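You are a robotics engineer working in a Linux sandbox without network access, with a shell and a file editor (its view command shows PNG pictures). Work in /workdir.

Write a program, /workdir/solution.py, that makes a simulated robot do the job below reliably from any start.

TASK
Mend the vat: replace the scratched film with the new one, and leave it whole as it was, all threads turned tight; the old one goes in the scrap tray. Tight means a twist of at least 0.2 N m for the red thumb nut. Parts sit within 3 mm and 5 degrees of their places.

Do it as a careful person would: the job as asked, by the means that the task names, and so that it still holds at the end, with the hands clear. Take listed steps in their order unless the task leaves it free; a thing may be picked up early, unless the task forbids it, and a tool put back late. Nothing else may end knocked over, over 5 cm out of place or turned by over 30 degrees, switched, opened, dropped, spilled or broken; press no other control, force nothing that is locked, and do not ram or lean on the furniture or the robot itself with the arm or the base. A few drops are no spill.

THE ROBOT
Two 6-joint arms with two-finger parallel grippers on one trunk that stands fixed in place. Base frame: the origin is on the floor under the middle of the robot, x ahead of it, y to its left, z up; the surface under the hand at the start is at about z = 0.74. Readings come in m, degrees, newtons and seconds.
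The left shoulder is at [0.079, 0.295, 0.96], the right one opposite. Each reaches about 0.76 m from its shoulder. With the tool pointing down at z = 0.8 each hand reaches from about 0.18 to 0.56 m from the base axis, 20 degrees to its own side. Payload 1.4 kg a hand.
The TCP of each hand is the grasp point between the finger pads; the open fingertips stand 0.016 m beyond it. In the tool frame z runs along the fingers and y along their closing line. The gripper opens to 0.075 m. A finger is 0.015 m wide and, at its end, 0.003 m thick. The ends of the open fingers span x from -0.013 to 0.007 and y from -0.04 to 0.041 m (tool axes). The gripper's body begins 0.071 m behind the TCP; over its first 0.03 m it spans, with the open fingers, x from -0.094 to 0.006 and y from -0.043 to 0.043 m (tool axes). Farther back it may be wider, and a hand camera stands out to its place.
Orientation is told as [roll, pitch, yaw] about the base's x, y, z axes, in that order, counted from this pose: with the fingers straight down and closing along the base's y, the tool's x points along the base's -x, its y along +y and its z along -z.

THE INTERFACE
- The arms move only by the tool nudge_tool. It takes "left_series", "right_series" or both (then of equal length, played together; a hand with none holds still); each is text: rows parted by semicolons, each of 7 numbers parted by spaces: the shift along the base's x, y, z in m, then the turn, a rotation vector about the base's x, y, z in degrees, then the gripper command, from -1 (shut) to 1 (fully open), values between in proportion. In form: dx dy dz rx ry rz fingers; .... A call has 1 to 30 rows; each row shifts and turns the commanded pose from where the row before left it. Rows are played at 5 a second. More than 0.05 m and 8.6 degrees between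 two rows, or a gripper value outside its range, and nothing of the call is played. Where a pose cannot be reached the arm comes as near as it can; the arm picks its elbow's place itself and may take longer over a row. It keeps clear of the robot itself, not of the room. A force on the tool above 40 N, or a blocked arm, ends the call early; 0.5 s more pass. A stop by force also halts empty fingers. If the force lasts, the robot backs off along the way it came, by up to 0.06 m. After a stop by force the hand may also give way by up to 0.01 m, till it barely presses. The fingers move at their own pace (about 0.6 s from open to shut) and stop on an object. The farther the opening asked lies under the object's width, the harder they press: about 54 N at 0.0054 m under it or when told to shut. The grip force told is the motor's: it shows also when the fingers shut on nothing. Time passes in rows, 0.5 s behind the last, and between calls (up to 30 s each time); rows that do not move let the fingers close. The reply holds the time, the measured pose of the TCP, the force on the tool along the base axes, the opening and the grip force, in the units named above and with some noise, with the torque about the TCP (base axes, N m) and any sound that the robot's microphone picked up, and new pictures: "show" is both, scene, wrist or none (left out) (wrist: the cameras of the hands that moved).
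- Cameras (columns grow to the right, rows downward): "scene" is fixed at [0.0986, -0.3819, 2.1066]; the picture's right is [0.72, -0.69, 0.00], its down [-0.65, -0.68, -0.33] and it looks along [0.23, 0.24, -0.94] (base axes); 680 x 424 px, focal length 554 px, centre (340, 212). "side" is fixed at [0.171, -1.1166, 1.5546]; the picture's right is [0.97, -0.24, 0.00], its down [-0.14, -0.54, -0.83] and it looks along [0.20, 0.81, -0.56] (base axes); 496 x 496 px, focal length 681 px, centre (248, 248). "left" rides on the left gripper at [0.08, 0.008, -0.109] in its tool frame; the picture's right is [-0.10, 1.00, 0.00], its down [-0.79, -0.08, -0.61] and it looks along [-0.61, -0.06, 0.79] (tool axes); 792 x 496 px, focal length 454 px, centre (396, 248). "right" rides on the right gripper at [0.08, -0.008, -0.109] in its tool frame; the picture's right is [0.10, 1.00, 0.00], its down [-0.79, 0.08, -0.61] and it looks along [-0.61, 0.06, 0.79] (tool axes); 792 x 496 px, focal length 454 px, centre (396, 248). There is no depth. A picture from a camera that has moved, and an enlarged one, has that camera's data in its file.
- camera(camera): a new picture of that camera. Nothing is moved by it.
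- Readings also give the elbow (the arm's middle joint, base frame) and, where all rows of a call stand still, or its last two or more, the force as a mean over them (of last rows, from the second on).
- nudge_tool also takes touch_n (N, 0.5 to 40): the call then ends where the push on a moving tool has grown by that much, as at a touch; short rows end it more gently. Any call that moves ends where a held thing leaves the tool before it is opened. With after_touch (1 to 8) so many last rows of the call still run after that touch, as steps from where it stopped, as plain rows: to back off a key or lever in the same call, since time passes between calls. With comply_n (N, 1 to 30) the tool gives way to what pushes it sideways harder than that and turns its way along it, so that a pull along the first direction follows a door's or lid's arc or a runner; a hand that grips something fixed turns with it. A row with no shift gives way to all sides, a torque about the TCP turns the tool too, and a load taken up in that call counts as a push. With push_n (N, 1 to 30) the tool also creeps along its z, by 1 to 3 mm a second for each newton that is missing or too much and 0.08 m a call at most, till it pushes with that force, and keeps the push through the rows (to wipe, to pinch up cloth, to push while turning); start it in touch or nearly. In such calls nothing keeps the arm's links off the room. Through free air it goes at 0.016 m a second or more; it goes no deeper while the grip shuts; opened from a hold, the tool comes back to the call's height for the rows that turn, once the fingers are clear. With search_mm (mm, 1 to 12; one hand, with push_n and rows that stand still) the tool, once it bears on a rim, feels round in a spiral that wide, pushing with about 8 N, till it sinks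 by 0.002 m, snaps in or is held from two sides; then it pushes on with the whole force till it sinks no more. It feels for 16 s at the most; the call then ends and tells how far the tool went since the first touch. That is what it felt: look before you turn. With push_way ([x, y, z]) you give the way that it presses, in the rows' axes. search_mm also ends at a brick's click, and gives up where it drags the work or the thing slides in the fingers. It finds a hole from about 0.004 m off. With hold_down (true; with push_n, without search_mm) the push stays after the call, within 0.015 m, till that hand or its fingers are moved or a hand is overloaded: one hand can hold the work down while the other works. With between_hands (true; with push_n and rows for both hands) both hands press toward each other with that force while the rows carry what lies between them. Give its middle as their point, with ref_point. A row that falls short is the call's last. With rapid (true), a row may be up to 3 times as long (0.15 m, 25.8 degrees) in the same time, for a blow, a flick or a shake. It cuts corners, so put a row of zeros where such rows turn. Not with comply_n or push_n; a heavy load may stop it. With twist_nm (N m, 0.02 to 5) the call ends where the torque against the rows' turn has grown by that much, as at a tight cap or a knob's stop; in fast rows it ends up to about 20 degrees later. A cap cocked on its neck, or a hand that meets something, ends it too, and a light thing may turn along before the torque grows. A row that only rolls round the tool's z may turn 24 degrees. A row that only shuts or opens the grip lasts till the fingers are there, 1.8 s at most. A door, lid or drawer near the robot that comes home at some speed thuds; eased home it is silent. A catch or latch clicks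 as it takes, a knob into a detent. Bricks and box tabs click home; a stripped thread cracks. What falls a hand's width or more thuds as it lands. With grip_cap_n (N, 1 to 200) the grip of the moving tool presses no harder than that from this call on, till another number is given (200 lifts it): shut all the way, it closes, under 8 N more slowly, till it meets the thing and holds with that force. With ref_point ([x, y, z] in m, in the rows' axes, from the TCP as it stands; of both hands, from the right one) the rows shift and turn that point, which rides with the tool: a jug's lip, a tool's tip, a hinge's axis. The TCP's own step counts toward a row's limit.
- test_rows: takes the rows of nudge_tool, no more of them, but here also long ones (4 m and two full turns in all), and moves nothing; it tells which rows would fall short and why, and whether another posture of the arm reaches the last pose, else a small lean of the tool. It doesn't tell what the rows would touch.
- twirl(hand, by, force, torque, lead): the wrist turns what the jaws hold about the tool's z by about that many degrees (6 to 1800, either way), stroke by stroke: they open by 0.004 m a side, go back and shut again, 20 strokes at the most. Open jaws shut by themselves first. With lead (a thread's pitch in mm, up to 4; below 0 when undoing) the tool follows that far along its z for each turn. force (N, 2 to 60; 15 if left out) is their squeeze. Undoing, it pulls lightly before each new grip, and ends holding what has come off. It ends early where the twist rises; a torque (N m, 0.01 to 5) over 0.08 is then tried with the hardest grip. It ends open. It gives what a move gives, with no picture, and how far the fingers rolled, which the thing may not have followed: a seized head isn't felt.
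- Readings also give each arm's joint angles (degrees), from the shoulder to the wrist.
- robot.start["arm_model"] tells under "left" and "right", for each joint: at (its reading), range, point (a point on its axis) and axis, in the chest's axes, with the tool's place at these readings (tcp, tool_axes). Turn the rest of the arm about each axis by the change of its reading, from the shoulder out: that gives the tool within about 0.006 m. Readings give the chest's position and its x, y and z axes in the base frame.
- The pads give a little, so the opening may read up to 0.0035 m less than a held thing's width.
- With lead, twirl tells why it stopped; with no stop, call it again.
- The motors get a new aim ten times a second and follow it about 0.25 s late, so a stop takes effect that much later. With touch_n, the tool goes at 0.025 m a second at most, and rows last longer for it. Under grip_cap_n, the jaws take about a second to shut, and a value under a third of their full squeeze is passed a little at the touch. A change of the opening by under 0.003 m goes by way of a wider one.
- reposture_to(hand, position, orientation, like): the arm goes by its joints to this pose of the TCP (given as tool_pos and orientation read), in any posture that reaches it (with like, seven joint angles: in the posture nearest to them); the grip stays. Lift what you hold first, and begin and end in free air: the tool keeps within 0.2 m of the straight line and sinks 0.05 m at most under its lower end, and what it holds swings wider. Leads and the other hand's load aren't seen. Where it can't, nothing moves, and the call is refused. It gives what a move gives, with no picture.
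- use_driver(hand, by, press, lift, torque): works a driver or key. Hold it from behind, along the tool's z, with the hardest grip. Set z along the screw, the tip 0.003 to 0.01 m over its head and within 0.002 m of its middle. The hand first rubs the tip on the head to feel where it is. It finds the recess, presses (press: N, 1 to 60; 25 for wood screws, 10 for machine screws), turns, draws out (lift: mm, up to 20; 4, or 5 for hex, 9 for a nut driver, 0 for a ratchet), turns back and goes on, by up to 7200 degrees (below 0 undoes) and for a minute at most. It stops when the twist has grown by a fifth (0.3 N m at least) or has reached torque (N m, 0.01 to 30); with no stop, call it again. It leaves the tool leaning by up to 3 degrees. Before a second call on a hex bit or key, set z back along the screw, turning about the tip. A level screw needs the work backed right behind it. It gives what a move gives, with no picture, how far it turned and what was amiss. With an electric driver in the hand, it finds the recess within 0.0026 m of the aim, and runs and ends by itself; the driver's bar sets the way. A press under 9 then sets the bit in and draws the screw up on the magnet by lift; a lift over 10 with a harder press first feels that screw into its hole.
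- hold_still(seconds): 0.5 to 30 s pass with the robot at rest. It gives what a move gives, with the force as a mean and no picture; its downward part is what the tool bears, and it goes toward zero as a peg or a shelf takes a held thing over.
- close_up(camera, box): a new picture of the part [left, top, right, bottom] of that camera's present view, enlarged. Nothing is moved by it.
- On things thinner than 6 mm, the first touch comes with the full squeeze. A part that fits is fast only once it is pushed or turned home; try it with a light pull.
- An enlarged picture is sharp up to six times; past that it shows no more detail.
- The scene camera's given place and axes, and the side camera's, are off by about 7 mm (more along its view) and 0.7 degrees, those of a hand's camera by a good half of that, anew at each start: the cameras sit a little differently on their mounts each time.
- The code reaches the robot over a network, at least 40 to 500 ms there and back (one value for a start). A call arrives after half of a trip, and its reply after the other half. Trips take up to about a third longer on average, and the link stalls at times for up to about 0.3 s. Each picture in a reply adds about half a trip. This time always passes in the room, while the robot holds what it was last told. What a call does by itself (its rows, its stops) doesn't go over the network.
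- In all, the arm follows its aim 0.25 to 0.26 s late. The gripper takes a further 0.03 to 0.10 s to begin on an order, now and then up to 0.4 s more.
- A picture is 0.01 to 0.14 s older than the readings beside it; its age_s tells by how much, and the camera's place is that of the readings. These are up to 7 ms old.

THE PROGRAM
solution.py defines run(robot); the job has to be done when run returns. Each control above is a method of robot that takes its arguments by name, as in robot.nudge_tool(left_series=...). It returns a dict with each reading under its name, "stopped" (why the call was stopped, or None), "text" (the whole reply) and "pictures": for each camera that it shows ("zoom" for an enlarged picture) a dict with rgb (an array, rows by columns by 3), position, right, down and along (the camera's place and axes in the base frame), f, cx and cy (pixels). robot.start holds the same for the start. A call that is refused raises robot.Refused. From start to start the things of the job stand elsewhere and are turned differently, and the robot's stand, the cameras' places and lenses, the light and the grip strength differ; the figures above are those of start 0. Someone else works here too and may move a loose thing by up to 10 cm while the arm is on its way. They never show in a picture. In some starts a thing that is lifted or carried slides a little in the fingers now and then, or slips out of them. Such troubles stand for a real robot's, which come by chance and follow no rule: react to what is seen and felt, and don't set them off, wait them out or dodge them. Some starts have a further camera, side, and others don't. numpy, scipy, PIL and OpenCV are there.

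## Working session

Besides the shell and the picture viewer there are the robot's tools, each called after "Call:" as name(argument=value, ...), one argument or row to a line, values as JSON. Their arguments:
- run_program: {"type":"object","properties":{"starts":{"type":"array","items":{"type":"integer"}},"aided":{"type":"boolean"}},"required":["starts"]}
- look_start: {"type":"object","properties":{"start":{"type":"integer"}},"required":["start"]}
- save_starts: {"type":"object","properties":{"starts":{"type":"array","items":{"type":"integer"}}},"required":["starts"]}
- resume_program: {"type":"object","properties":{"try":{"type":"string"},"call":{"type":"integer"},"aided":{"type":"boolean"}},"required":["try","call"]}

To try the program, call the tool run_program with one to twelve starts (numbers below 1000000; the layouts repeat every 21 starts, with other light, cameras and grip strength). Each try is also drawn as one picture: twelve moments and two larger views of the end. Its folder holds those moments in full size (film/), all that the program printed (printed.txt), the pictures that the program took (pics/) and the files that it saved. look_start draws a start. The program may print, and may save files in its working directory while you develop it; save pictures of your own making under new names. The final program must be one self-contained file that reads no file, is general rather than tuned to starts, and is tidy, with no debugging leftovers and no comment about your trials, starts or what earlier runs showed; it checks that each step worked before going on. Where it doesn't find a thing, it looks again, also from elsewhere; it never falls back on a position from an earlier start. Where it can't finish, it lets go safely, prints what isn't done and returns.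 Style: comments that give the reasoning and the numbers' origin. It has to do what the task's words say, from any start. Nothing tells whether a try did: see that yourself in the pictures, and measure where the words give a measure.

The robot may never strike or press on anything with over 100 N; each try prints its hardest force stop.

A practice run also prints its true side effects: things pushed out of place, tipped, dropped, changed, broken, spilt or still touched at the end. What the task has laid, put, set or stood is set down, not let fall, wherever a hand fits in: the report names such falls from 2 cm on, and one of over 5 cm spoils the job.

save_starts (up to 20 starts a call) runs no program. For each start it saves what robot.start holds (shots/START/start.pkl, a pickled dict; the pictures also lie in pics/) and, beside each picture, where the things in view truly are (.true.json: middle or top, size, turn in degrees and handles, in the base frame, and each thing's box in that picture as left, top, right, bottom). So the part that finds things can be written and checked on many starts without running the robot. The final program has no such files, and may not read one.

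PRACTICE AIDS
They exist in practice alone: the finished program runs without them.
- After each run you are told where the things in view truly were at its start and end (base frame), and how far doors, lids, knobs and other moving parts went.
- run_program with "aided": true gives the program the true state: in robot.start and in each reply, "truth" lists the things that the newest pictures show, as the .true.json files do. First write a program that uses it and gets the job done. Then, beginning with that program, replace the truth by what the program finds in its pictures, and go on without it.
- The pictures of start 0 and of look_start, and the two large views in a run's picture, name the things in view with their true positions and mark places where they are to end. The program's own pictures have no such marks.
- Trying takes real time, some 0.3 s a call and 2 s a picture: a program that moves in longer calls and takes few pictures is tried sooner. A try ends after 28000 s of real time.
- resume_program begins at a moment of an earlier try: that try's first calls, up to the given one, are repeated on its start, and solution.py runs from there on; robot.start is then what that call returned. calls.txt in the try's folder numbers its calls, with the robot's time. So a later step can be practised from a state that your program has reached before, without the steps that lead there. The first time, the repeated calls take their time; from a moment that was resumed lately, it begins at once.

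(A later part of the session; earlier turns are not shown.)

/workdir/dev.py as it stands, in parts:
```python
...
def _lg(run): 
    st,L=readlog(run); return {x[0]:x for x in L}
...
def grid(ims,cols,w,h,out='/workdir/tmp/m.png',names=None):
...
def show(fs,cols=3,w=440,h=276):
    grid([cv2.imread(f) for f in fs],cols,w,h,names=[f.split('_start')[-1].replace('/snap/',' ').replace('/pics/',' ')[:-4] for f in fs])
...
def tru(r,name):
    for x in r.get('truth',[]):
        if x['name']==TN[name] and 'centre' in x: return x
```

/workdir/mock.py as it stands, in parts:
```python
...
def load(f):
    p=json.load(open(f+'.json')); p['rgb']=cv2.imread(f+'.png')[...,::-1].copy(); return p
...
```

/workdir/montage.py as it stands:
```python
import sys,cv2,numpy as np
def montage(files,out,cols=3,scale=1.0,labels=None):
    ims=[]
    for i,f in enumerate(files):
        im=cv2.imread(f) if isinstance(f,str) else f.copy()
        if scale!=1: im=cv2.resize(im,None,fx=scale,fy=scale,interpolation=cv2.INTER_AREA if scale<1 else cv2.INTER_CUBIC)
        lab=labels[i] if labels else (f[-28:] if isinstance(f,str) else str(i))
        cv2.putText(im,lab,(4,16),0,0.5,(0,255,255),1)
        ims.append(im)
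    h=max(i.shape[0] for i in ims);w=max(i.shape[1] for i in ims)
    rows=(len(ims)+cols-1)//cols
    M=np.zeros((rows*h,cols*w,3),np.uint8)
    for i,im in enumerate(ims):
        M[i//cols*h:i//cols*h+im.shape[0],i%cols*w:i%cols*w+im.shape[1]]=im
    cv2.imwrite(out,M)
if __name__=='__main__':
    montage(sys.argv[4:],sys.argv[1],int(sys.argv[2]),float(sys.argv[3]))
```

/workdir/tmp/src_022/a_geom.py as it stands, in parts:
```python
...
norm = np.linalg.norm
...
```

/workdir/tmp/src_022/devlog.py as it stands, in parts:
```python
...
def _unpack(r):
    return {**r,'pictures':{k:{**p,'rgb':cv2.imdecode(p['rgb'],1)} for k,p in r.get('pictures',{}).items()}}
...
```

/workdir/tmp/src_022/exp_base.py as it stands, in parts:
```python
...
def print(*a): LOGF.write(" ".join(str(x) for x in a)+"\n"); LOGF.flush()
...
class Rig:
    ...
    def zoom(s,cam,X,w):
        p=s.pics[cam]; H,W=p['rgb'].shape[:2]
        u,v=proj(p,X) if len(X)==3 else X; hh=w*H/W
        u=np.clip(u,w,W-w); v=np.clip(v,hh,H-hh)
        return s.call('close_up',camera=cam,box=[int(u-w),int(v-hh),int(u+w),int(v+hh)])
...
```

Call:
run_program(
  starts=[9,12,14,15,19,11,16,66,8,20],
  aided=true,
)

```text
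start 9: the program ran to its end; ended at 857 s after 453 calls; force stops 0; side effects: none; picture: runs/024_start9/film.png
truly, at the start (base frame, m): vat bottom frame middle [0.418, 0.117, 0.774], turned -110.0 degrees; new film middle [0.337, 0.336, 0.745], turned -79.0 degrees; sealing ring middle [0.418, 0.117, 0.765], turned -110.0 degrees; vat wall middle [0.418, 0.117, 0.784], turned -110.0 degrees; red thumb nut middle [0.454, 0.212, 0.805], turned -110.0 degrees; red thumb nut middle [0.382, 0.021, 0.805], turned -110.0 degrees; scratched film middle [0.418, 0.117, 0.755], turned -110.0 degrees; scrap tray top [0.391, -0.204, 0.744], turned -107.0 degrees; scrap tray middle [0.391, -0.204, 0.752], turned -107.0 degrees; vat leaflet middle [0.676, 0.118, 0.873], turned -90.0 degrees
truly, at the end (base frame, m): vat bottom frame middle [0.416, 0.119, 0.774], turned -111.0 degrees; new film middle [0.337, 0.336, 0.745], turned -79.0 degrees; sealing ring middle [0.416, 0.119, 0.765], turned -111.0 degrees; vat wall middle [0.415, 0.119, 0.784], turned -111.0 degrees; red thumb nut middle [0.452, 0.214, 0.805], turned -76.0 degrees; red thumb nut middle [0.379, 0.024, 0.805], turned -79.0 degrees; scratched film middle [0.416, 0.119, 0.755], turned -111.0 degrees; scrap tray top [0.391, -0.204, 0.744], turned -107.0 degrees; vat leaflet middle [0.676, 0.118, 0.873], turned -90.0 degrees; scrap tray middle [0.391, -0.204, 0.752], turned -107.0 degrees; timbered storey middle [0.44, 0.63, 0.763], turned -98.0 degrees; square keep middle [0.53, 0.63, 0.777], turned -84.0 degrees; keep roof middle [0.35, 0.63, 0.765], turned -86.0 degrees
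The vat is mended.

start 12: the program ran to its end; ended at 1097 s after 546 calls; force stops 0; side effects: none; picture: runs/024_start12/film.png
truly, at the start (base frame, m): vat bottom frame middle [0.4, 0.135, 0.774], turned -129.0 degrees; new film middle [0.358, 0.355, 0.745], turned -94.0 degrees; sealing ring middle [0.4, 0.135, 0.765], turned -129.0 degrees; vat wall middle [0.4, 0.135, 0.784], turned -129.0 degrees; red thumb nut middle [0.464, 0.215, 0.805], turned -129.0 degrees; red thumb nut middle [0.336, 0.056, 0.805], turned -129.0 degrees; scratched film middle [0.4, 0.135, 0.755], turned -129.0 degrees; scrap tray top [0.366, -0.203, 0.744], turned -63.0 degrees; scrap tray middle [0.366, -0.203, 0.752], turned -63.0 degrees; vat leaflet middle [0.725, 0.153, 0.873], turned -93.0 degrees
truly, at the end (base frame, m): vat bottom frame middle [0.445, 0.089, 0.774], turned -91.0 degrees; new film middle [0.358, 0.355, 0.745], turned -94.0 degrees; sealing ring middle [0.445, 0.089, 0.765], turned -91.0 degrees; vat wall middle [0.445, 0.09, 0.784], turned -90.0 degrees; red thumb nut middle [0.446, 0.191, 0.805], turned -18.0 degrees; red thumb nut middle [0.443, -0.013, 0.805], turned -58.0 degrees; scratched film middle [0.445, 0.089, 0.755], turned -91.0 degrees; scrap tray top [0.366, -0.203, 0.744], turned -63.0 degrees; scrap tray middle [0.366, -0.203, 0.752], turned -63.0 degrees; vat leaflet middle [0.725, 0.153, 0.873], turned -93.0 degrees
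The vat is mended.

start 14: the program ran to its end; ended at 542 s after 312 calls; force stops 0; side effects: none; picture: runs/024_start14/film.png
truly, at the start (base frame, m): vat bottom frame middle [0.409, 0.141, 0.774], turned -92.0 degrees; new film middle [0.281, 0.365, 0.745], turned -75.0 degrees; sealing ring middle [0.409, 0.141, 0.765], turned -92.0 degrees; vat wall middle [0.409, 0.141, 0.784], turned -92.0 degrees; red thumb nut middle [0.412, 0.243, 0.805], turned -92.0 degrees; red thumb nut middle [0.406, 0.039, 0.805], turned -92.0 degrees; scratched film middle [0.409, 0.141, 0.755], turned -92.0 degrees; scrap tray top [0.372, -0.195, 0.744], turned -69.0 degrees; scrap tray middle [0.372, -0.195, 0.752], turned -69.0 degrees; vat leaflet middle [0.659, 0.166, 0.873], turned -80.0 degrees
truly, at the end (base frame, m): vat bottom frame middle [0.409, 0.139, 0.774], turned -92.0 degrees; new film middle [0.281, 0.365, 0.745], turned -75.0 degrees; sealing ring middle [0.409, 0.139, 0.765], turned -92.0 degrees; vat wall middle [0.409, 0.139, 0.784], turned -92.0 degrees; red thumb nut middle [0.413, 0.241, 0.805], turned -92.0 degrees; red thumb nut middle [0.406, 0.037, 0.805], turned -92.0 degrees; scratched film middle [0.409, 0.139, 0.755], turned -92.0 degrees; scrap tray top [0.372, -0.195, 0.744], turned -69.0 degrees; scrap tray middle [0.372, -0.195, 0.752], turned -69.0 degrees; vat leaflet middle [0.659, 0.166, 0.873], turned -80.0 degrees; timbered storey middle [0.39, 0.68, 0.763], turned -98.0 degrees; square keep middle [0.48, 0.68, 0.777], turned -84.0 degrees; keep roof middle [0.3, 0.68, 0.765], turned -86.0 degrees
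The vat is mended.

start 15: the program ran to its end; ended at 1162 s after 505 calls; force stops 0; side effects: none; picture: runs/024_start15/film.png
truly, at the start (base frame, m): vat bottom frame middle [0.399, 0.091, 0.774], turned -101.0 degrees; new film middle [0.251, 0.304, 0.745], turned -98.0 degrees; sealing ring middle [0.399, 0.091, 0.765], turned -101.0 degrees; vat wall middle [0.399, 0.091, 0.784], turned -101.0 degrees; red thumb nut middle [0.418, 0.191, 0.805], turned -101.0 degrees; red thumb nut middle [0.38, -0.009, 0.805], turned -101.0 degrees; scratched film middle [0.399, 0.091, 0.755], turned -101.0 degrees; scrap tray top [0.399, -0.24, 0.744], turned -98.0 degrees; scrap tray middle [0.399, -0.24, 0.752], turned -98.0 degrees; vat leaflet middle [0.655, -0.002, 0.873], turned -95.0 degrees
truly, at the end (base frame, m): vat bottom frame middle [0.398, 0.093, 0.774], turned -100.0 degrees; new film middle [0.251, 0.304, 0.745], turned -98.0 degrees; sealing ring middle [0.398, 0.093, 0.765], turned -100.0 degrees; vat wall middle [0.398, 0.094, 0.784], turned -100.0 degrees; red thumb nut middle [0.415, 0.194, 0.805], turned -6.0 degrees; red thumb nut middle [0.381, -0.007, 0.805], turned -107.0 degrees; scratched film middle [0.398, 0.093, 0.755], turned -100.0 degrees; scrap tray top [0.399, -0.24, 0.744], turned -98.0 degrees; scrap tray middle [0.399, -0.24, 0.752], turned -98.0 degrees; vat leaflet middle [0.655, -0.002, 0.873], turned -95.0 degrees
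The vat is mended.

start 19: the program ran to its end; ended at 1264 s after 622 calls; force stops 0; side effects: none; picture: runs/024_start19/film.png
truly, at the start (base frame, m): vat bottom frame middle [0.392, 0.133, 0.774], turned -115.0 degrees; new film middle [0.312, 0.347, 0.745], turned -84.0 degrees; sealing ring middle [0.392, 0.133, 0.765], turned -115.0 degrees; vat wall middle [0.392, 0.133, 0.784], turned -115.0 degrees; red thumb nut middle [0.434, 0.225, 0.805], turned -115.0 degrees; red thumb nut middle [0.349, 0.04, 0.805], turned -115.0 degrees; scratched film middle [0.392, 0.133, 0.755], turned -115.0 degrees; scrap tray top [0.36, -0.186, 0.744], turned -86.0 degrees; scrap tray middle [0.36, -0.186, 0.752], turned -86.0 degrees; vat leaflet middle [0.667, 0.181, 0.873], turned -95.0 degrees
truly, at the end (base frame, m): vat bottom frame middle [0.43, 0.124, 0.774], turned -101.0 degrees; new film middle [0.312, 0.347, 0.745], turned -84.0 degrees; sealing ring middle [0.43, 0.123, 0.765], turned -101.0 degrees; vat wall middle [0.43, 0.124, 0.784], turned -101.0 degrees; red thumb nut middle [0.449, 0.224, 0.805], turned -77.0 degrees; red thumb nut middle [0.411, 0.023, 0.805], turned -70.0 degrees; scratched film middle [0.43, 0.123, 0.755], turned -101.0 degrees; scrap tray top [0.36, -0.186, 0.744], turned -86.0 degrees; vat leaflet middle [0.667, 0.181, 0.873], turned -95.0 degrees; scrap tray middle [0.36, -0.186, 0.752], turned -86.0 degrees
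Could not put on the sealing ring this time: stopped in row 10 (left hand): the held thing left the tool; the commanded pose is now the measured one.
Could not start the left nut this time: the left nut is not where it should be.
The vat is mended.

start 11: the program ran to its end; ended at 1349 s after 763 calls; force stops 0; side effects: vat wall is still touched; vat nut is still touched; picture: runs/024_start11/film.png
truly, at the start (base frame, m): vat bottom frame middle [0.473, 0.178, 0.774], turned -104.0 degrees; new film middle [0.313, 0.349, 0.745], turned -80.0 degrees; sealing ring middle [0.473, 0.178, 0.765], turned -104.0 degrees; vat wall middle [0.473, 0.178, 0.784], turned -104.0 degrees; red thumb nut middle [0.497, 0.277, 0.805], turned -104.0 degrees; red thumb nut middle [0.448, 0.079, 0.805], turned -104.0 degrees; scratched film middle [0.473, 0.178, 0.755], turned -104.0 degrees; scrap tray top [0.339, -0.27, 0.744], turned -88.0 degrees; scrap tray middle [0.339, -0.27, 0.752], turned -88.0 degrees
truly, at the end (base frame, m): vat bottom frame middle [0.414, 0.042, 0.774], turned -100.0 degrees; new film middle [0.415, 0.043, 0.755], turned -101.0 degrees; sealing ring middle [0.415, 0.042, 0.765], turned -100.0 degrees; vat wall middle [0.414, 0.042, 0.784], turned -100.0 degrees; red thumb nut middle [0.433, 0.143, 0.805], turned 95.0 degrees; red thumb nut middle [0.396, -0.058, 0.806], turned -63.0 degrees; scratched film middle [0.341, -0.274, 0.749], turned -88.0 degrees; scrap tray top [0.339, -0.27, 0.744], turned -88.0 degrees; scrap tray middle [0.339, -0.27, 0.752], turned -88.0 degrees; vat leaflet middle [0.722, -0.012, 0.873], turned -79.0 degrees
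CRASH

start 16: the program ran to its end; ended at 1436 s after 674 calls; force stops 0; side effects: vat wall is still touched; vat nut is still touched; picture: runs/024_start16/film.png
truly, at the start (base frame, m): vat bottom frame middle [0.48, 0.094, 0.774], turned -116.0 degrees; new film middle [0.416, 0.382, 0.745], turned -90.0 degrees; sealing ring middle [0.48, 0.094, 0.765], turned -116.0 degrees; vat wall middle [0.48, 0.094, 0.784], turned -116.0 degrees; red thumb nut middle [0.525, 0.185, 0.805], turned -116.0 degrees; red thumb nut middle [0.435, 0.002, 0.805], turned -116.0 degrees; scratched film middle [0.48, 0.094, 0.755], turned -116.0 degrees; scrap tray top [0.343, -0.212, 0.744], turned -88.0 degrees; scrap tray middle [0.343, -0.212, 0.752], turned -88.0 degrees
truly, at the end (base frame, m): vat bottom frame middle [0.465, 0.086, 0.774], turned -93.0 degrees; new film middle [0.465, 0.087, 0.755], turned -94.0 degrees; sealing ring middle [0.466, 0.087, 0.765], turned -94.0 degrees; vat wall middle [0.465, 0.087, 0.784], turned -93.0 degrees; red thumb nut middle [0.471, 0.188, 0.805], turned 172.0 degrees; red thumb nut middle [0.46, -0.015, 0.805], turned -139.0 degrees; scratched film middle [0.347, -0.211, 0.749], turned -88.0 degrees; scrap tray top [0.343, -0.212, 0.744], turned -88.0 degrees; scrap tray middle [0.343, -0.212, 0.752], turned -88.0 degrees; vat leaflet middle [0.746, 0.134, 0.873], turned -88.0 degrees
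CRASH

start 66: the program ran to its end; ended at 1346 s after 682 calls; force stops 0; side effects: vat wall is still touched; vat nut is still touched; vat nut is still touched; picture: runs/024_start66/film.png
truly, at the start (base frame, m): vat bottom frame middle [0.531, 0.106, 0.774], turned -74.0 degrees; new film middle [0.341, 0.244, 0.745], turned -86.0 degrees; sealing ring middle [0.531, 0.106, 0.765], turned -74.0 degrees; vat wall middle [0.531, 0.106, 0.784], turned -74.0 degrees; red thumb nut middle [0.502, 0.204, 0.805], turned -74.0 degrees; red thumb nut middle [0.559, 0.008, 0.805], turned -74.0 degrees; scratched film middle [0.531, 0.106, 0.755], turned -74.0 degrees; scrap tray top [0.453, -0.243, 0.744], turned 53.0 degrees; scrap tray middle [0.453, -0.243, 0.752], turned 53.0 degrees
truly, at the end (base frame, m): vat bottom frame middle [0.497, 0.08, 0.774], turned -103.0 degrees; new film middle [0.498, 0.081, 0.755], turned -103.0 degrees; sealing ring middle [0.498, 0.08, 0.765], turned -103.0 degrees; vat wall middle [0.497, 0.081, 0.784], turned -102.0 degrees; red thumb nut middle [0.519, 0.18, 0.805], turned -39.0 degrees; red thumb nut middle [0.474, -0.019, 0.805], turned -129.0 degrees; scratched film middle [0.454, -0.245, 0.749], turned -128.0 degrees; scrap tray top [0.453, -0.243, 0.744], turned 53.0 degrees; scrap tray middle [0.453, -0.243, 0.752], turned 53.0 degrees; vat leaflet middle [0.797, 0.035, 0.873], turned -93.0 degrees; timbered storey middle [0.49, 0.58, 0.763], turned -98.0 degrees; square keep middle [0.58, 0.58, 0.777], turned -84.0 degrees
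CRASH

start 8: the program ran to its end; ended at 1231 s after 671 calls; force stops 0; side effects: none; picture: runs/024_start8/film.png
truly, at the start (base frame, m): vat bottom frame middle [0.49, 0.101, 0.774], turned -74.0 degrees; new film middle [0.294, 0.333, 0.745], turned -83.0 degrees; sealing ring middle [0.49, 0.101, 0.765], turned -74.0 degrees; vat wall middle [0.49, 0.101, 0.784], turned -74.0 degrees; red thumb nut middle [0.463, 0.199, 0.805], turned -74.0 degrees; red thumb nut middle [0.518, 0.002, 0.805], turned -74.0 degrees; scratched film middle [0.49, 0.101, 0.755], turned -74.0 degrees; scrap tray top [0.409, -0.209, 0.744], turned -100.0 degrees; scrap tray middle [0.409, -0.209, 0.752], turned -100.0 degrees; vat leaflet middle [0.726, 0.012, 0.873], turned -85.0 degrees
truly, at the end (base frame, m): vat bottom frame middle [0.443, 0.11, 0.774], turned -100.0 degrees; new film middle [0.443, 0.111, 0.755], turned -100.0 degrees; sealing ring middle [0.443, 0.11, 0.765], turned -100.0 degrees; vat wall middle [0.443, 0.11, 0.784], turned -100.0 degrees; red thumb nut middle [0.461, 0.21, 0.805], turned -68.0 degrees; red thumb nut middle [0.425, 0.009, 0.805], turned 90.0 degrees; scratched film middle [0.412, -0.21, 0.749], turned -100.0 degrees; scrap tray top [0.409, -0.209, 0.744], turned -100.0 degrees; scrap tray middle [0.409, -0.209, 0.752], turned -100.0 degrees; vat leaflet middle [0.726, 0.012, 0.873], turned -85.0 degrees; timbered storey middle [0.44, 0.63, 0.763], turned -98.0 degrees; square keep middle [0.53, 0.63, 0.777], turned -84.0 degrees; keep roof middle [0.35, 0.63, 0.765], turned -86.0 degrees
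The vat is mended.

start 20: the program ran to its end; ended at 543 s after 293 calls; force stops 0; side effects: none; picture: runs/024_start20/film.png
truly, at the start (base frame, m): vat bottom frame middle [0.506, 0.138, 0.774], turned -69.0 degrees; new film middle [0.313, 0.252, 0.745], turned -86.0 degrees; sealing ring middle [0.506, 0.138, 0.765], turned -69.0 degrees; vat wall middle [0.506, 0.138, 0.784], turned -69.0 degrees; red thumb nut middle [0.469, 0.234, 0.805], turned -69.0 degrees; red thumb nut middle [0.542, 0.043, 0.805], turned -69.0 degrees; scratched film middle [0.506, 0.138, 0.755], turned -69.0 degrees; scrap tray top [0.379, -0.196, 0.744], turned -103.0 degrees; scrap tray middle [0.379, -0.196, 0.752], turned -103.0 degrees; keep roof middle [0.35, 0.63, 0.765], turned -86.0 degrees; yellow flag middle [0.265, 0.628, 0.765], turned -90.0 degrees
truly, at the end (base frame, m): vat bottom frame middle [0.48, 0.104, 0.774], turned -100.0 degrees; new film middle [0.313, 0.252, 0.745], turned -86.0 degrees; sealing ring middle [0.48, 0.103, 0.765], turned -100.0 degrees; vat wall middle [0.48, 0.103, 0.784], turned -100.0 degrees; red thumb nut middle [0.497, 0.204, 0.805], turned -64.0 degrees; red thumb nut middle [0.463, 0.003, 0.805], turned -100.0 degrees; scratched film middle [0.48, 0.103, 0.755], turned -100.0 degrees; scrap tray top [0.379, -0.196, 0.744], turned -103.0 degrees; scrap tray middle [0.379, -0.196, 0.752], turned -103.0 degrees; vat leaflet middle [0.729, 0.081, 0.873], turned -89.0 degrees; square keep middle [0.53, 0.63, 0.777], turned -84.0 degrees; timbered storey middle [0.44, 0.63, 0.763], turned -98.0 degrees
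The vat is mended.
```

```bash
cd /workdir; cat > tmp/pr.py <<'E'
import sys,re
for s in sys.argv[2:]:
    print('--',s)
    for l in open(f'/workdir/runs/{sys.argv[1]}_start{s}/out.txt'):
        if 'PROBE' not in l or 'VAR' in l: continue
        if 'pressed' in l: print(l[:110].strip()); continue
        w=l.split()[1:]; pts=[x for x in w if ':' in x and int(x.split(':')[0])<40]
        if not pts: continue
        if len(pts)>22: pts=pts[:12]+pts[12:-6:4]+pts[-6:]
        print(w[0],w[1],*pts)
E
python3 tmp/pr.py 024 20 9 12 14 15 19 8 11 16 66 | cut -c1-230 | head -60
```

```text
-- 20
l -0.8 37:1 31:4 25:4 20:7 15:19 9:26 3:33 -2:38 -2:79
l 0.15 -2:-5 1:-29 7:-20 13:-18 20:-10 26:-1 32:1 38:-1
l -0.8 37:5 31:7 25:6 20:14 14:12 9:30 3:36 -2:39 -2:99
-- 9
r -0.8 37:1 31:0 25:4 20:12 15:19 9:27 3:30 -2:40 -2:36 -2:32 -3:52 -2:72
l -0.8 36:4 30:3 25:9 19:14 13:18 8:29 3:34 -2:56
-- 12
l 0.15 3:-23 9:-26 15:-23 22:-9 29:-4 35:-8
l -0.8 36:5 31:8 25:3 19:16 14:20 10:23 6:22 3:30 0:44 0:47 0:35 0:35 0:69
r 0.15 4:-25 10:-25 17:-22 23:-12 30:-10 36:-1
r -0.8 37:5 31:4 26:9 20:9 14:20 9:24 7:21 4:31 0:56
-- 14
l 0.15 2:-29 7:-27 13:-24 20:-15 26:-7 33:-6 39:-4
l -0.8 37:4 31:4 25:8 19:11 14:24 9:22 3:28 0:37 0:44 0:44 0:35 0:53
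r 0.15 3:-29 9:-29 16:-12 23:-9 29:-2 35:-2
r -0.8 36:1 30:1 25:11 19:10 14:23 8:26 2:30 0:30 0:36 0:49 0:80
-- 15
r -0.8 36:1 30:-1 25:5 18:1 12:4 6:4 0:3 -5:4 -11:3 -17:3 -23:7 -29:13 -34:19 -38:23 -44:28 -43:35 -43:26 -43:53 -44:85
l -0.8 36:-1 31:4 25:4 19:10 14:11 9:26 4:36 -2:29 -2:64
-- 19
r -0.8 36:5 30:4 25:5 19:7 13:15 8:39 3:26 -2:51 -2:77
l -0.8 36:5 30:5 24:2 18:4 13:7 6:5 1:4 -5:17 -10:30 -16:43 -22:25 -22:72
-- 8
r -0.8 37:-2 31:-1 25:3 19:0 13:1 7:-1 1:7 -4:4 -10:3 -17:3 -22:-1 -29:4 -33:5 -57:3 -80:7 -104:6 -128:10 -152:14 -176:9 -182:9 -187:13 -194:11 -199:13 -200:57
l -0.8 37:4 31:-1 25:4 19:2 13:8 7:3 2:5 -2:28 -2:43 -2:78
-- 11
l -0.8 36:0 30:2 24:-1 18:-1 12:3 6:7 0:6 -5:9 -11:-4 -18:3 -24:7 -30:6 -35:2 -58:6 -82:8 -106:9 -129:3 -152:7 -176:17 -182:9 -187:13 -194:10 -200:22 -201:49 -201:89
-- 16
r 0.03 36:1 30:1 24:3 18:-1 12:3
l 0.03 38:-2 32:5 26:4 20:4 14:-3 11:2
l -0.8 5:-1 -1:4 -7:8 -12:4 -19:9 -25:11 -30:8 -36:6 -42:8 -48:2 -54:14 -60:10 -66:6 -90:8 -113:15 -137:18 -158:15 -170:15 -175:18 -181:16 -187:20 -193:10 -195:72
-- 66
353 735.3 l PROBE pressed miss [-0.2 -0.7 26.1 0.2 -0.1 -0. ] F [-1.5, -0.6, 9.4] tz -0.05 o 0.0114
379 788.9 l PROBE pressed miss [-0.1 -0.6 25.6 -0. -0.1 0.1] F [-2.9, 1.4, 8.9] tz -0.04 o 0.0114
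406 840.7 l PROBE pressed miss [ 1.1 0.3 24.5 0.1 -0.3 -0. ] F [-2.2, 1.4, 7.2] tz -0.05 o 0.0096
r -0.8 37:10 31:13 26:11 20:12 14:9 7:15 4:12 -2:5 -8:7 -14:4 -20:5 -26:5 -32:9 -56:12 -79:6 -103:7 -127:6 -151:13 -175:11 -180:10 -185:16 -192:14 -198:16 -204:11 -205:69
```

```bash
cd /workdir; ls shots/9/pics shots/8/pics runs/024_start8/pics | head -70 | tr '\n' ' '; python3 - <<'E'
import json
for x in json.load(open('/workdir/shots/9/pics/000_scene.true.json'))['things'][:10]: print(x)
print([k for k in json.load(open('/workdir/shots/9/pics/000_scene.true.json'))])
E
ls runs/024_start8/snap | tr '\n' ' '
```

```text
runs/024_start8/pics: 000_left.json 000_left.png 000_right.json 000_right.png 000_scene.json 000_scene.png 000_side.json 000_side.png 007_scene.json 007_scene.png 008_scene.json 008_scene.png 009_zoom.json 009_zoom.png 010_scene.json 010_scene.png 011_zoom.json 011_zoom.png 012_scene.json 012_scene.png 013_zoom.json 013_zoom.png 014_zoom.json 014_zoom.png 019_left.json 019_left.png 024_left.json 024_left.png 030_left.json 030_left.png 035_left.json 035_left.png 039_zoom.json 039_zoom.png 048_left.json 048_left.png 063_left.json 063_left.png 067_zoom.json 067_zoom.png 072_left.json 072_left.png 077_left.json 077_left.png 082_left.json 082_left.png 087_left.json 087_left.png 091_zoom.json 091_zoom.png 092_zoom.json 092_zoom.png 097_right.json 097_right.png 102_right.json 102_right.png 106_right.json 106_right.png 111_right.json 111_right.png 116_zoom.json 116_zoom.png 121_right.json 121_right.png 133_left.json 133_left.png 185_left.json 185_left.png 197_left.json {'name': 'vat bottom frame', 'centre': [0.418, 0.117, 0.774], 'size': [0.236, 0.12, 0.067], 'yaw': -110.0, 'tilt': 0, 'foot_top_z': [0.74, 0.807], 'box': [321, 243, 446, 311]}
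{'name': 'new film', 'centre': [0.337, 0.336, 0.745], 'size': [0.236, 0.12, 0.01], 'yaw': -79.0, 'tilt': 0, 'foot_top_z': [0.74, 0.75], 'box': [461, 173, 558, 257]}
{'name': 'sealing ring', 'centre': [0.418, 0.117, 0.765], 'size': [0.236, 0.12, 0.01], 'yaw': -110.0, 'tilt': 0, 'foot_top_z': [0.76, 0.77], 'box': [321, 227, 449, 310]}
{'name': 'vat wall', 'centre': [0.418, 0.117, 0.784], 'size': [0.236, 0.12, 0.028], 'yaw': -110.0, 'tilt': 0, 'foot_top_z': [0.77, 0.798], 'box': [320, 217, 454, 309]}
{'name': 'red thumb nut', 'centre': [0.454, 0.212, 0.805], 'size': [0.027, 0.027, 0.015], 'yaw': -110.0, 'tilt': 0, 'foot_top_z': [0.798, 0.813], 'box': [437, 267, 453, 283]}
{'name': 'red thumb nut', 'centre': [0.382, 0.021, 0.805], 'size': [0.027, 0.027, 0.015], 'yaw': -110.0, 'tilt': 0, 'foot_top_z': [0.798, 0.813], 'box': [323, 237, 338, 253]}
{'name': 'scratched film', 'centre': [0.418, 0.117, 0.755], 'size': [0.236, 0.12, 0.01], 'yaw': -110.0, 'tilt': 0, 'foot_top_z': [0.75, 0.76], 'box': [321, 230, 447, 310]}
{'name': 'scrap tray', 'top': [0.391, -0.204, 0.744], 'size': [0.268, 0.158], 'yaw': -107.0}
{'name': 'scrap tray', 'centre': [0.391, -0.204, 0.752], 'size': [0.28, 0.17, 0.025], 'yaw': -107.0, 'tilt': 0, 'foot_top_z': [0.74, 0.765], 'box': [120, 207, 293, 329]}
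{'name': 'vat leaflet', 'centre': [0.676, 0.118, 0.873], 'size': [0.42, 0.193, 0.265], 'yaw': -90.0, 'tilt': 0, 'foot_top_z': [0.74, 1.005], 'box': [269, 345, 570, 424]}
['time_s', 'things']
0016_view.jpg 0016_view.pkl 0020_view.jpg 0020_view.pkl 0024_view.jpg 0024_view.pkl 0028_view.jpg 0028_view.pkl 0038_base.jpg 0038_base.pkl 0050_base.jpg 0050_base.pkl 0057_view.jpg 0057_view.pkl 0061_view.jpg 0061_view.pkl 0065_view.jpg 0065_view.pkl 0069_view.jpg 0069_view.pkl 0077_view.jpg 0077_view.pkl 0081_view.jpg 0081_view.pkl 0085_view.jpg 0085_view.pkl 0089_view.jpg 0089_view.pkl 0097_base.jpg 0097_base.pkl 0108_base.jpg 0108_base.pkl 0108_left_nut_part.jpg 0108_left_nut_part.pkl 0153_left_nut_load.jpg 0153_left_nut_load.pkl 0164_left_nut.jpg 0164_left_nut.pkl 0168_base.jpg 0168_base.pkl 0175_base.jpg 0175_base.pkl 0175_right_nut_part.jpg 0175_right_nut_part.pkl 0220_right_nut_load.jpg 0220_right_nut_load.pkl 0231_right_nut.jpg 0231_right_nut.pkl 0238_base.jpg 0238_base.pkl 0247_wall_load.jpg 0247_wall_load.pkl 0253_wall.jpg 0253_wall.pkl 0259_base.jpg 0259_base.pkl 0266_ring_load.jpg 0266_ring_load.pkl 0272_ring.jpg 0272_ring.pkl 0279_tray.jpg 0279_tray.pkl 0286_base.jpg 0286_base.pkl 0296_old_film_load.jpg 0296_old_film_load.pkl 0302_old_film.jpg 0302_old_film.pkl 0309_new_film.jpg 0309_new_film.pkl 0317_base.jpg 0317_base.pkl 0317_new_film_load.jpg 0317_new_film_load.pkl 0328_base.jpg 0328_base.pkl 0328_new_film_part.jpg 0328_new_film_part.pkl 0335_ring.jpg 0335_ring.pkl 0344_base.jpg 0344_base.pkl 0344_ring_load.jpg 0344_ring_load.pkl 0360_base.jpg 0360_base.pkl 0360_ring_part.jpg 0360_ring_part.pkl 0366_wall.jpg 0366_wall.pkl 0375_base.jpg 0375_base.pkl 0375_wall_load.jpg 0375_wall_load.pkl 0388_base.jpg 0388_base.pkl 0388_wall_part.jpg 0388_wall_part.pkl 0393_left_nut.jpg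 0393_left_nut.pkl 0405_base.jpg 0405_base.pkl 0405_left_nut_load.jpg 0405_left_nut_load.pkl 0417_base.jpg 0417_base.pkl 0417_left_nut_load.jpg 0417_left_nut_load.pkl 0438_right_nut.jpg 0438_right_nut.pkl 0447_base.jpg 0447_base.pkl 0447_right_nut_load.jpg 0447_right_nut_load.pkl 0461_base.jpg 0461_base.pkl 0470_base.jpg 0470_base.pkl 0470_left_nut_part.jpg 0470_left_nut_part.pkl 0518_base.jpg 0518_base.pkl 0527_base.jpg 0527_base.pkl 0527_right_nut_part.jpg 0527_right_nut_part.pkl 0630_base.jpg 0630_base.pkl 0640_base.jpg 0640_base.pkl 0640_left_nut_part.jpg 0640_left_nut_part.pkl 
```

View /workdir/start0/pics/000_scene.png

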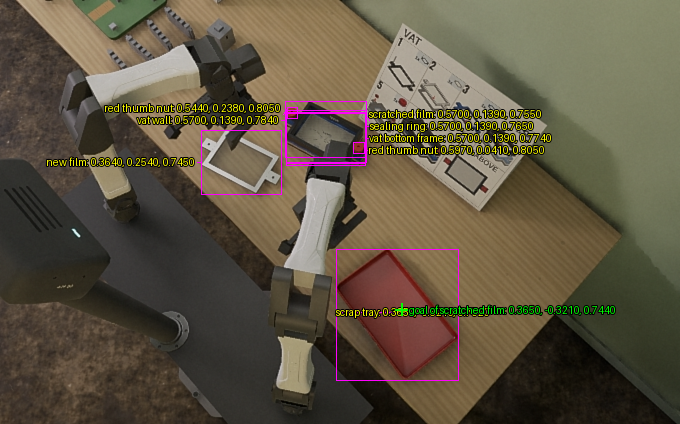

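```bash
cd /workdir && ls runs | head -20 | tr '\n' ' '; ls runs/001*/pics | tr '\n' ' ' | cut -c1-900; python3 - <<'E'
exec(open('/workdir/dev.py').read())
d='/workdir/runs/024_start8'; L=_lg(d)
ims=[list(_unpack(L[n][3])['pictures'].values())[0]['rgb'][...,::-1] for n in (286,309,328,302)]
grid([np.ascontiguousarray(i) for i in ims],2,792,496)
E
```

```text
003_start8 004_start8 005_start12 005_start14 005_start19 005_start9 006_start8 007_start8 008_start8 009_start8 010_start8 011_start8 011_start9 012_start8 013_start9 014_start9 015_start12 015_start14 015_start15 015_start19 ls: cannot access 'runs/001*/pics': No such file or directory
```

View /workdir/tmp/m.png

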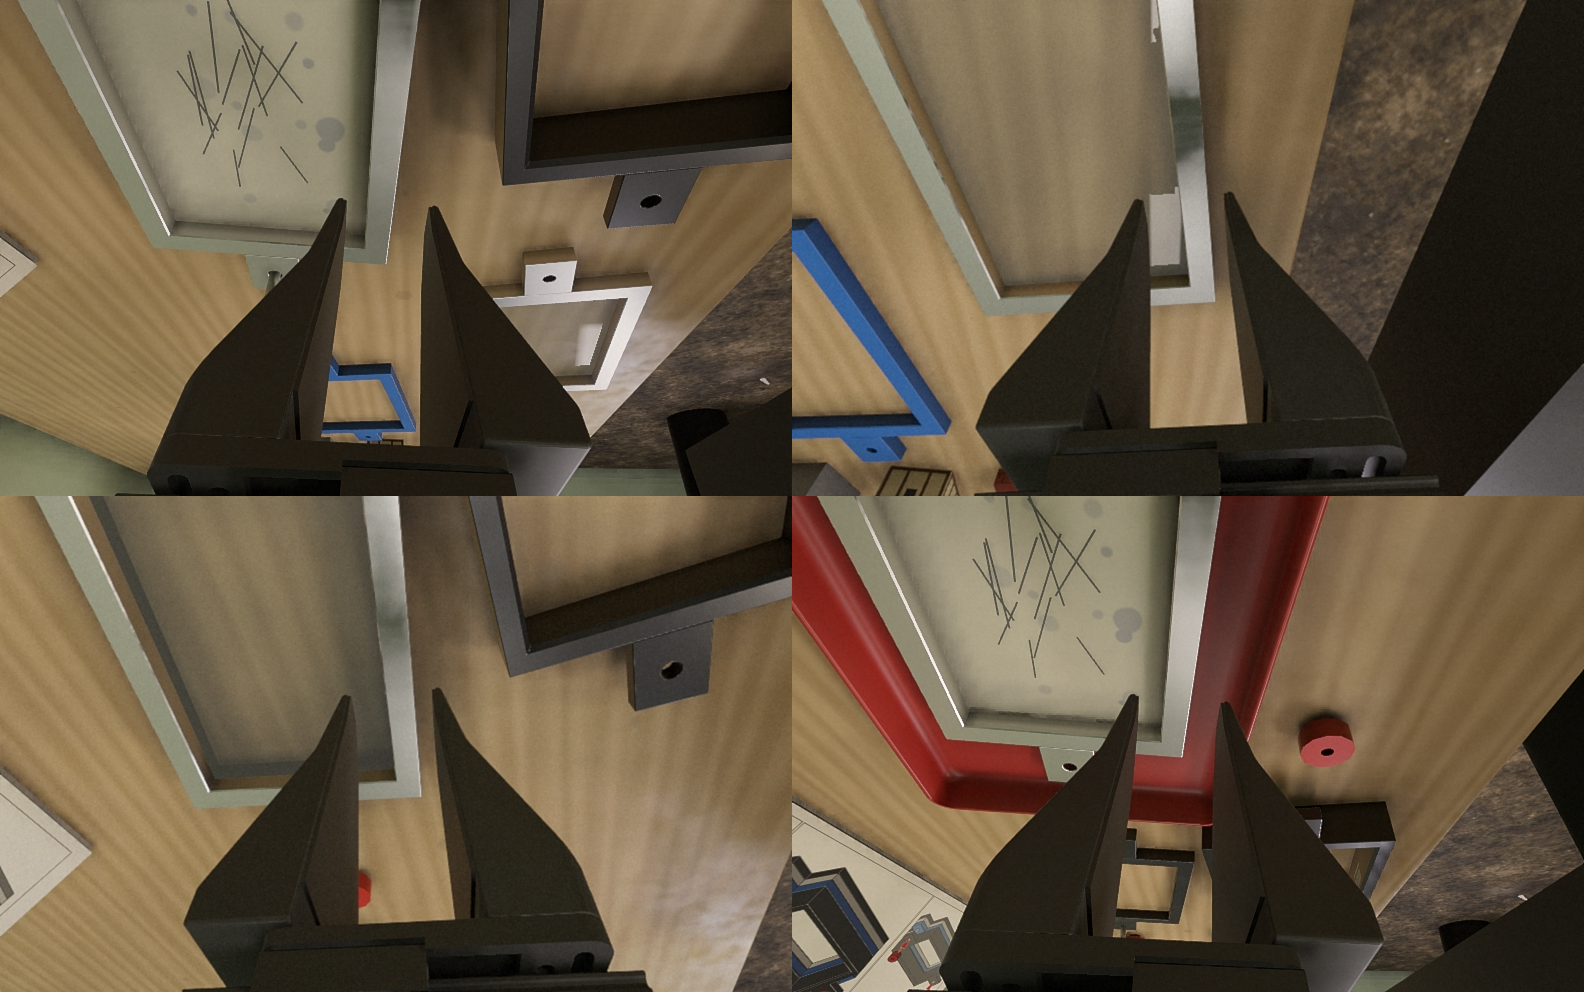

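```bash
cd /workdir && ls runs/003_start8/pics runs/004_start8/pics pics 2>/dev/null | grep png | tr '\n' ' ' | cut -c1-900; python3 - <<'E'
exec(open('/workdir/dev.py').read())
fs=sorted(glob.glob('/workdir/runs/00[3-4]_start8/pics/*zoom.png'))[:12]
print(len(fs)); show(fs,4,330,210)
E
```

```text
000_left.png 000_right.png 000_scene.png 000_side.png 001_left.png 001_right.png 001_scene.png 002_zoom.png 003_zoom.png 004_zoom.png 005_zoom.png 006_zoom.png 000_left.png 000_right.png 000_scene.png 000_side.png 002_zoom.png 003_left.png 004_left.png 006_left.png 007_left.png 008_zoom.png 009_zoom.png 010_zoom.png 014_left.png 016_left.png 019_left.png 021_left.png 024_left.png 026_left.png 029_left.png 031_left.png 034_left.png 036_left.png 039_left.png 041_left.png 131_left.png 134_left.png 138_left.png 142_left.png 145_left.png 148_left.png 152_left.png 155_left.png 159_left.png 162_left.png 
9
```

View /workdir/tmp/m.png

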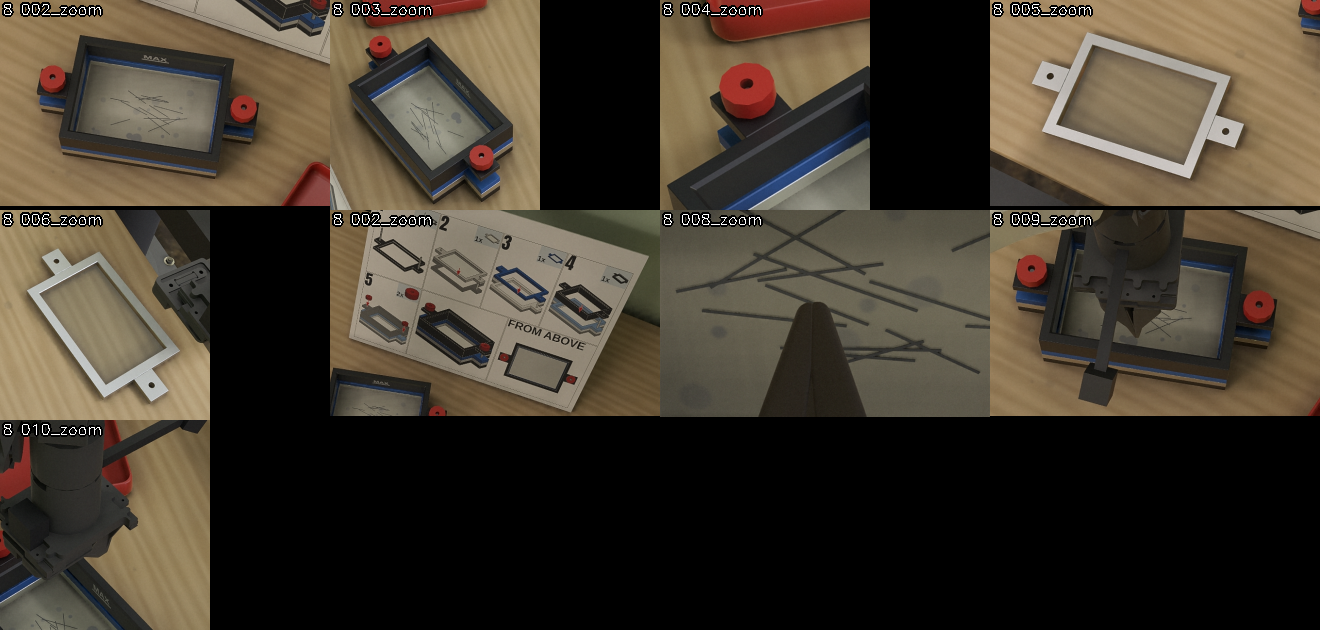

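View /workdir/runs/004_start8/pics/002_zoom.png

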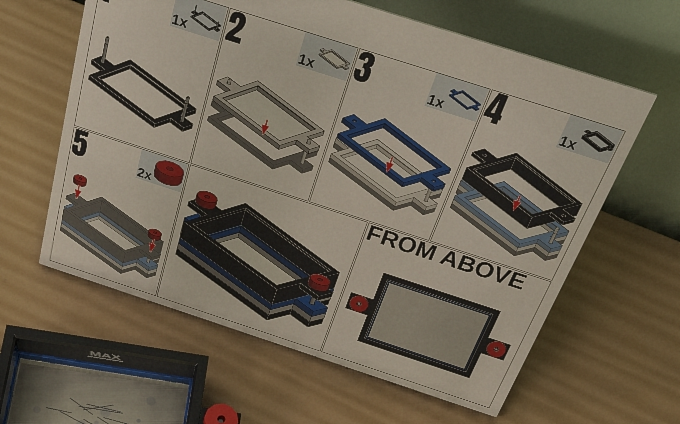

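```bash
cd /workdir && cat > tmp/lever.py <<'E'
exec(open('/workdir/dev.py').read())
def go(d,k,title):
    d='/workdir/runs/'+d; L=_lg(d); lines=open(d+'/out.txt').read().split('\n')
    n0=[int(l.split('call')[1].split()[0]) for l in lines if l.startswith('== STEP') and title in l][0]
    tot=0; prev=None; o=[]; last=None
    for n in range(n0,max(L)+1):
        r=L[n][3]; b=tru(r,'wall')
        if not b: continue
        a=np.radians(b['yaw']); p=np.array(b['centre'][:2])+k*.102*np.array([np.cos(a),np.sin(a)])
        N=[x for x in r['truth'] if 'nut' in x['name'] and norm(np.array(x['centre'][:2])-p)<.005 and x['centre'][2]<.8165]
        if not N: continue
        y=N[0]['yaw']-b['yaw']
        if prev is not None: tot+=(y-prev+300)%360-300
        prev=y
        f=lambda x:'%d-%d'%tuple(round(v*1000)-740 for v in x['foot_top_z']) if x else '?'
        s=' '.join(f(x) for x in (tru(r,'base'),tru(r,'new film'),tru(r,'ring'),b,N[0]))+' t%d'%b['tilt']
        if s!=last and -tot/360>4.9: o.append('%.3f [%s]'%(-tot/360,s)); last=s
    print(d[-11:],k,*o[:9],sep='  '); print('   end %.3f'%(-tot/360))
go('020_start27',-1,'left nut tight'); go('020_start39',-1,'left nut tight')
go('024_start8',1,'start the right'); go('024_start16',-1,'start the left'); go('024_start16',1,'start the right'); go('024_start15',1,'start the right')
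E
python3 tmp/lever.py | cut -c1-520 | head -20
```

```text
020_start27  -1  4.994 [0-67 10-20 20-30 30-58 59-74 t0]  5.553 [0-67 10-20 20-30 30-58 58-73 t0]  6.106 [0-67 10-20 20-30 30-59 58-73 t0]  6.286 [0-67 10-20 20-30 29-60 58-73 t1]  6.394 [0-67 10-20 20-30 29-61 57-73 t1]  6.417 [0-67 10-20 20-30 29-61 57-72 t1]  6.500 [0-67 10-20 20-30 29-62 57-72 t1]  6.544 [0-67 10-20 20-30 29-63 57-72 t1]  6.564 [0-67 10-20 20-30 28-70 57-72 t3]
   end 6.561
020_start39  -1  4.992 [0-67 10-20 20-30 30-58 59-74 t0]  5.547 [0-67 10-20 20-30 30-58 58-73 t0]  6.267 [0-67 10-20 20-30 30-60 58-73 t0]  6.267 [0-67 10-20 20-30 30-60 58-73 t1]  6.286 [0-67 10-20 20-30 29-60 58-73 t1]  6.408 [0-67 10-20 20-30 29-60 57-73 t1]  6.419 [0-67 10-20 20-30 29-60 57-72 t1]  6.419 [0-67 10-20 20-30 29-61 57-72 t1]  6.456 [0-67 10-20 20-30 29-62 57-72 t1]
   end 6.564
/024_start8  1  4.989 [0-67 10-20 20-30 30-58 59-74 t0]  5.542 [0-67 10-20 20-30 30-58 58-73 t0]  6.089 [0-67 10-20 20-30 30-59 58-73 t0]  6.436 [0-67 10-20 20-30 29-59 57-72 t0]  6.553 [0-68 10-20 20-30 29-59 58-73 t0]  6.556 [0-67 10-20 20-30 29-59 57-72 t0]  6.556 [0-67 10-20 20-30 30-59 58-73 t0]  6.553 [0-67 10-20 20-30 29-59 57-72 t0]  6.553 [0-67 10-20 20-30 29-58 57-72 t0]
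   end 6.553
024_start16  -1  4.978 [0-67 10-20 20-30 30-58 59-74 t0]  5.528 [0-67 10-20 20-30 30-58 58-73 t0]  6.328 [0-68 10-20 20-30 30-58 58-73 t0]  6.361 [0-67 10-20 20-30 30-58 58-73 t0]  6.453 [0-67 10-20 20-30 30-58 57-72 t0]  6.539 [0-67 10-20 20-30 30-58 58-73 t0]  6.539 [0-68 10-20 20-30 30-58 58-73 t0]  6.539 [0-67 10-20 20-30 30-58 57-72 t0]
   end 6.539
024_start16  1  4.986 [0-67 10-20 20-30 30-58 59-74 t0]  5.544 [0-67 10-20 20-30 30-58 58-73 t0]  5.967 [0-68 10-20 20-30 30-58 58-73 t0]  5.967 [0-67 10-20 20-30 30-58 58-73 t0]  5.967 [0-68 10-20 20-30 30-58 58-73 t0]  5.967 [0-67 10-20 20-30 30-58 58-73 t0]
   end 6.228
024_start15  1  4.994 [0-67 0-10 20-30 30-58 59-74 t0]  5.550 [0-67 0-10 20-30 30-58 58-73 t0]  6.122 [0-68 0-10 20-30 30-58 58-73 t0]  6.119 [0-67 0-10 20-30 30-58 58-73 t0]  6.119 [0-68 0-10 20-30 30-58 58-73 t0]  6.119 [0-67 0-10 20-30 30-58 58-73 t0]
   end 6.119
```

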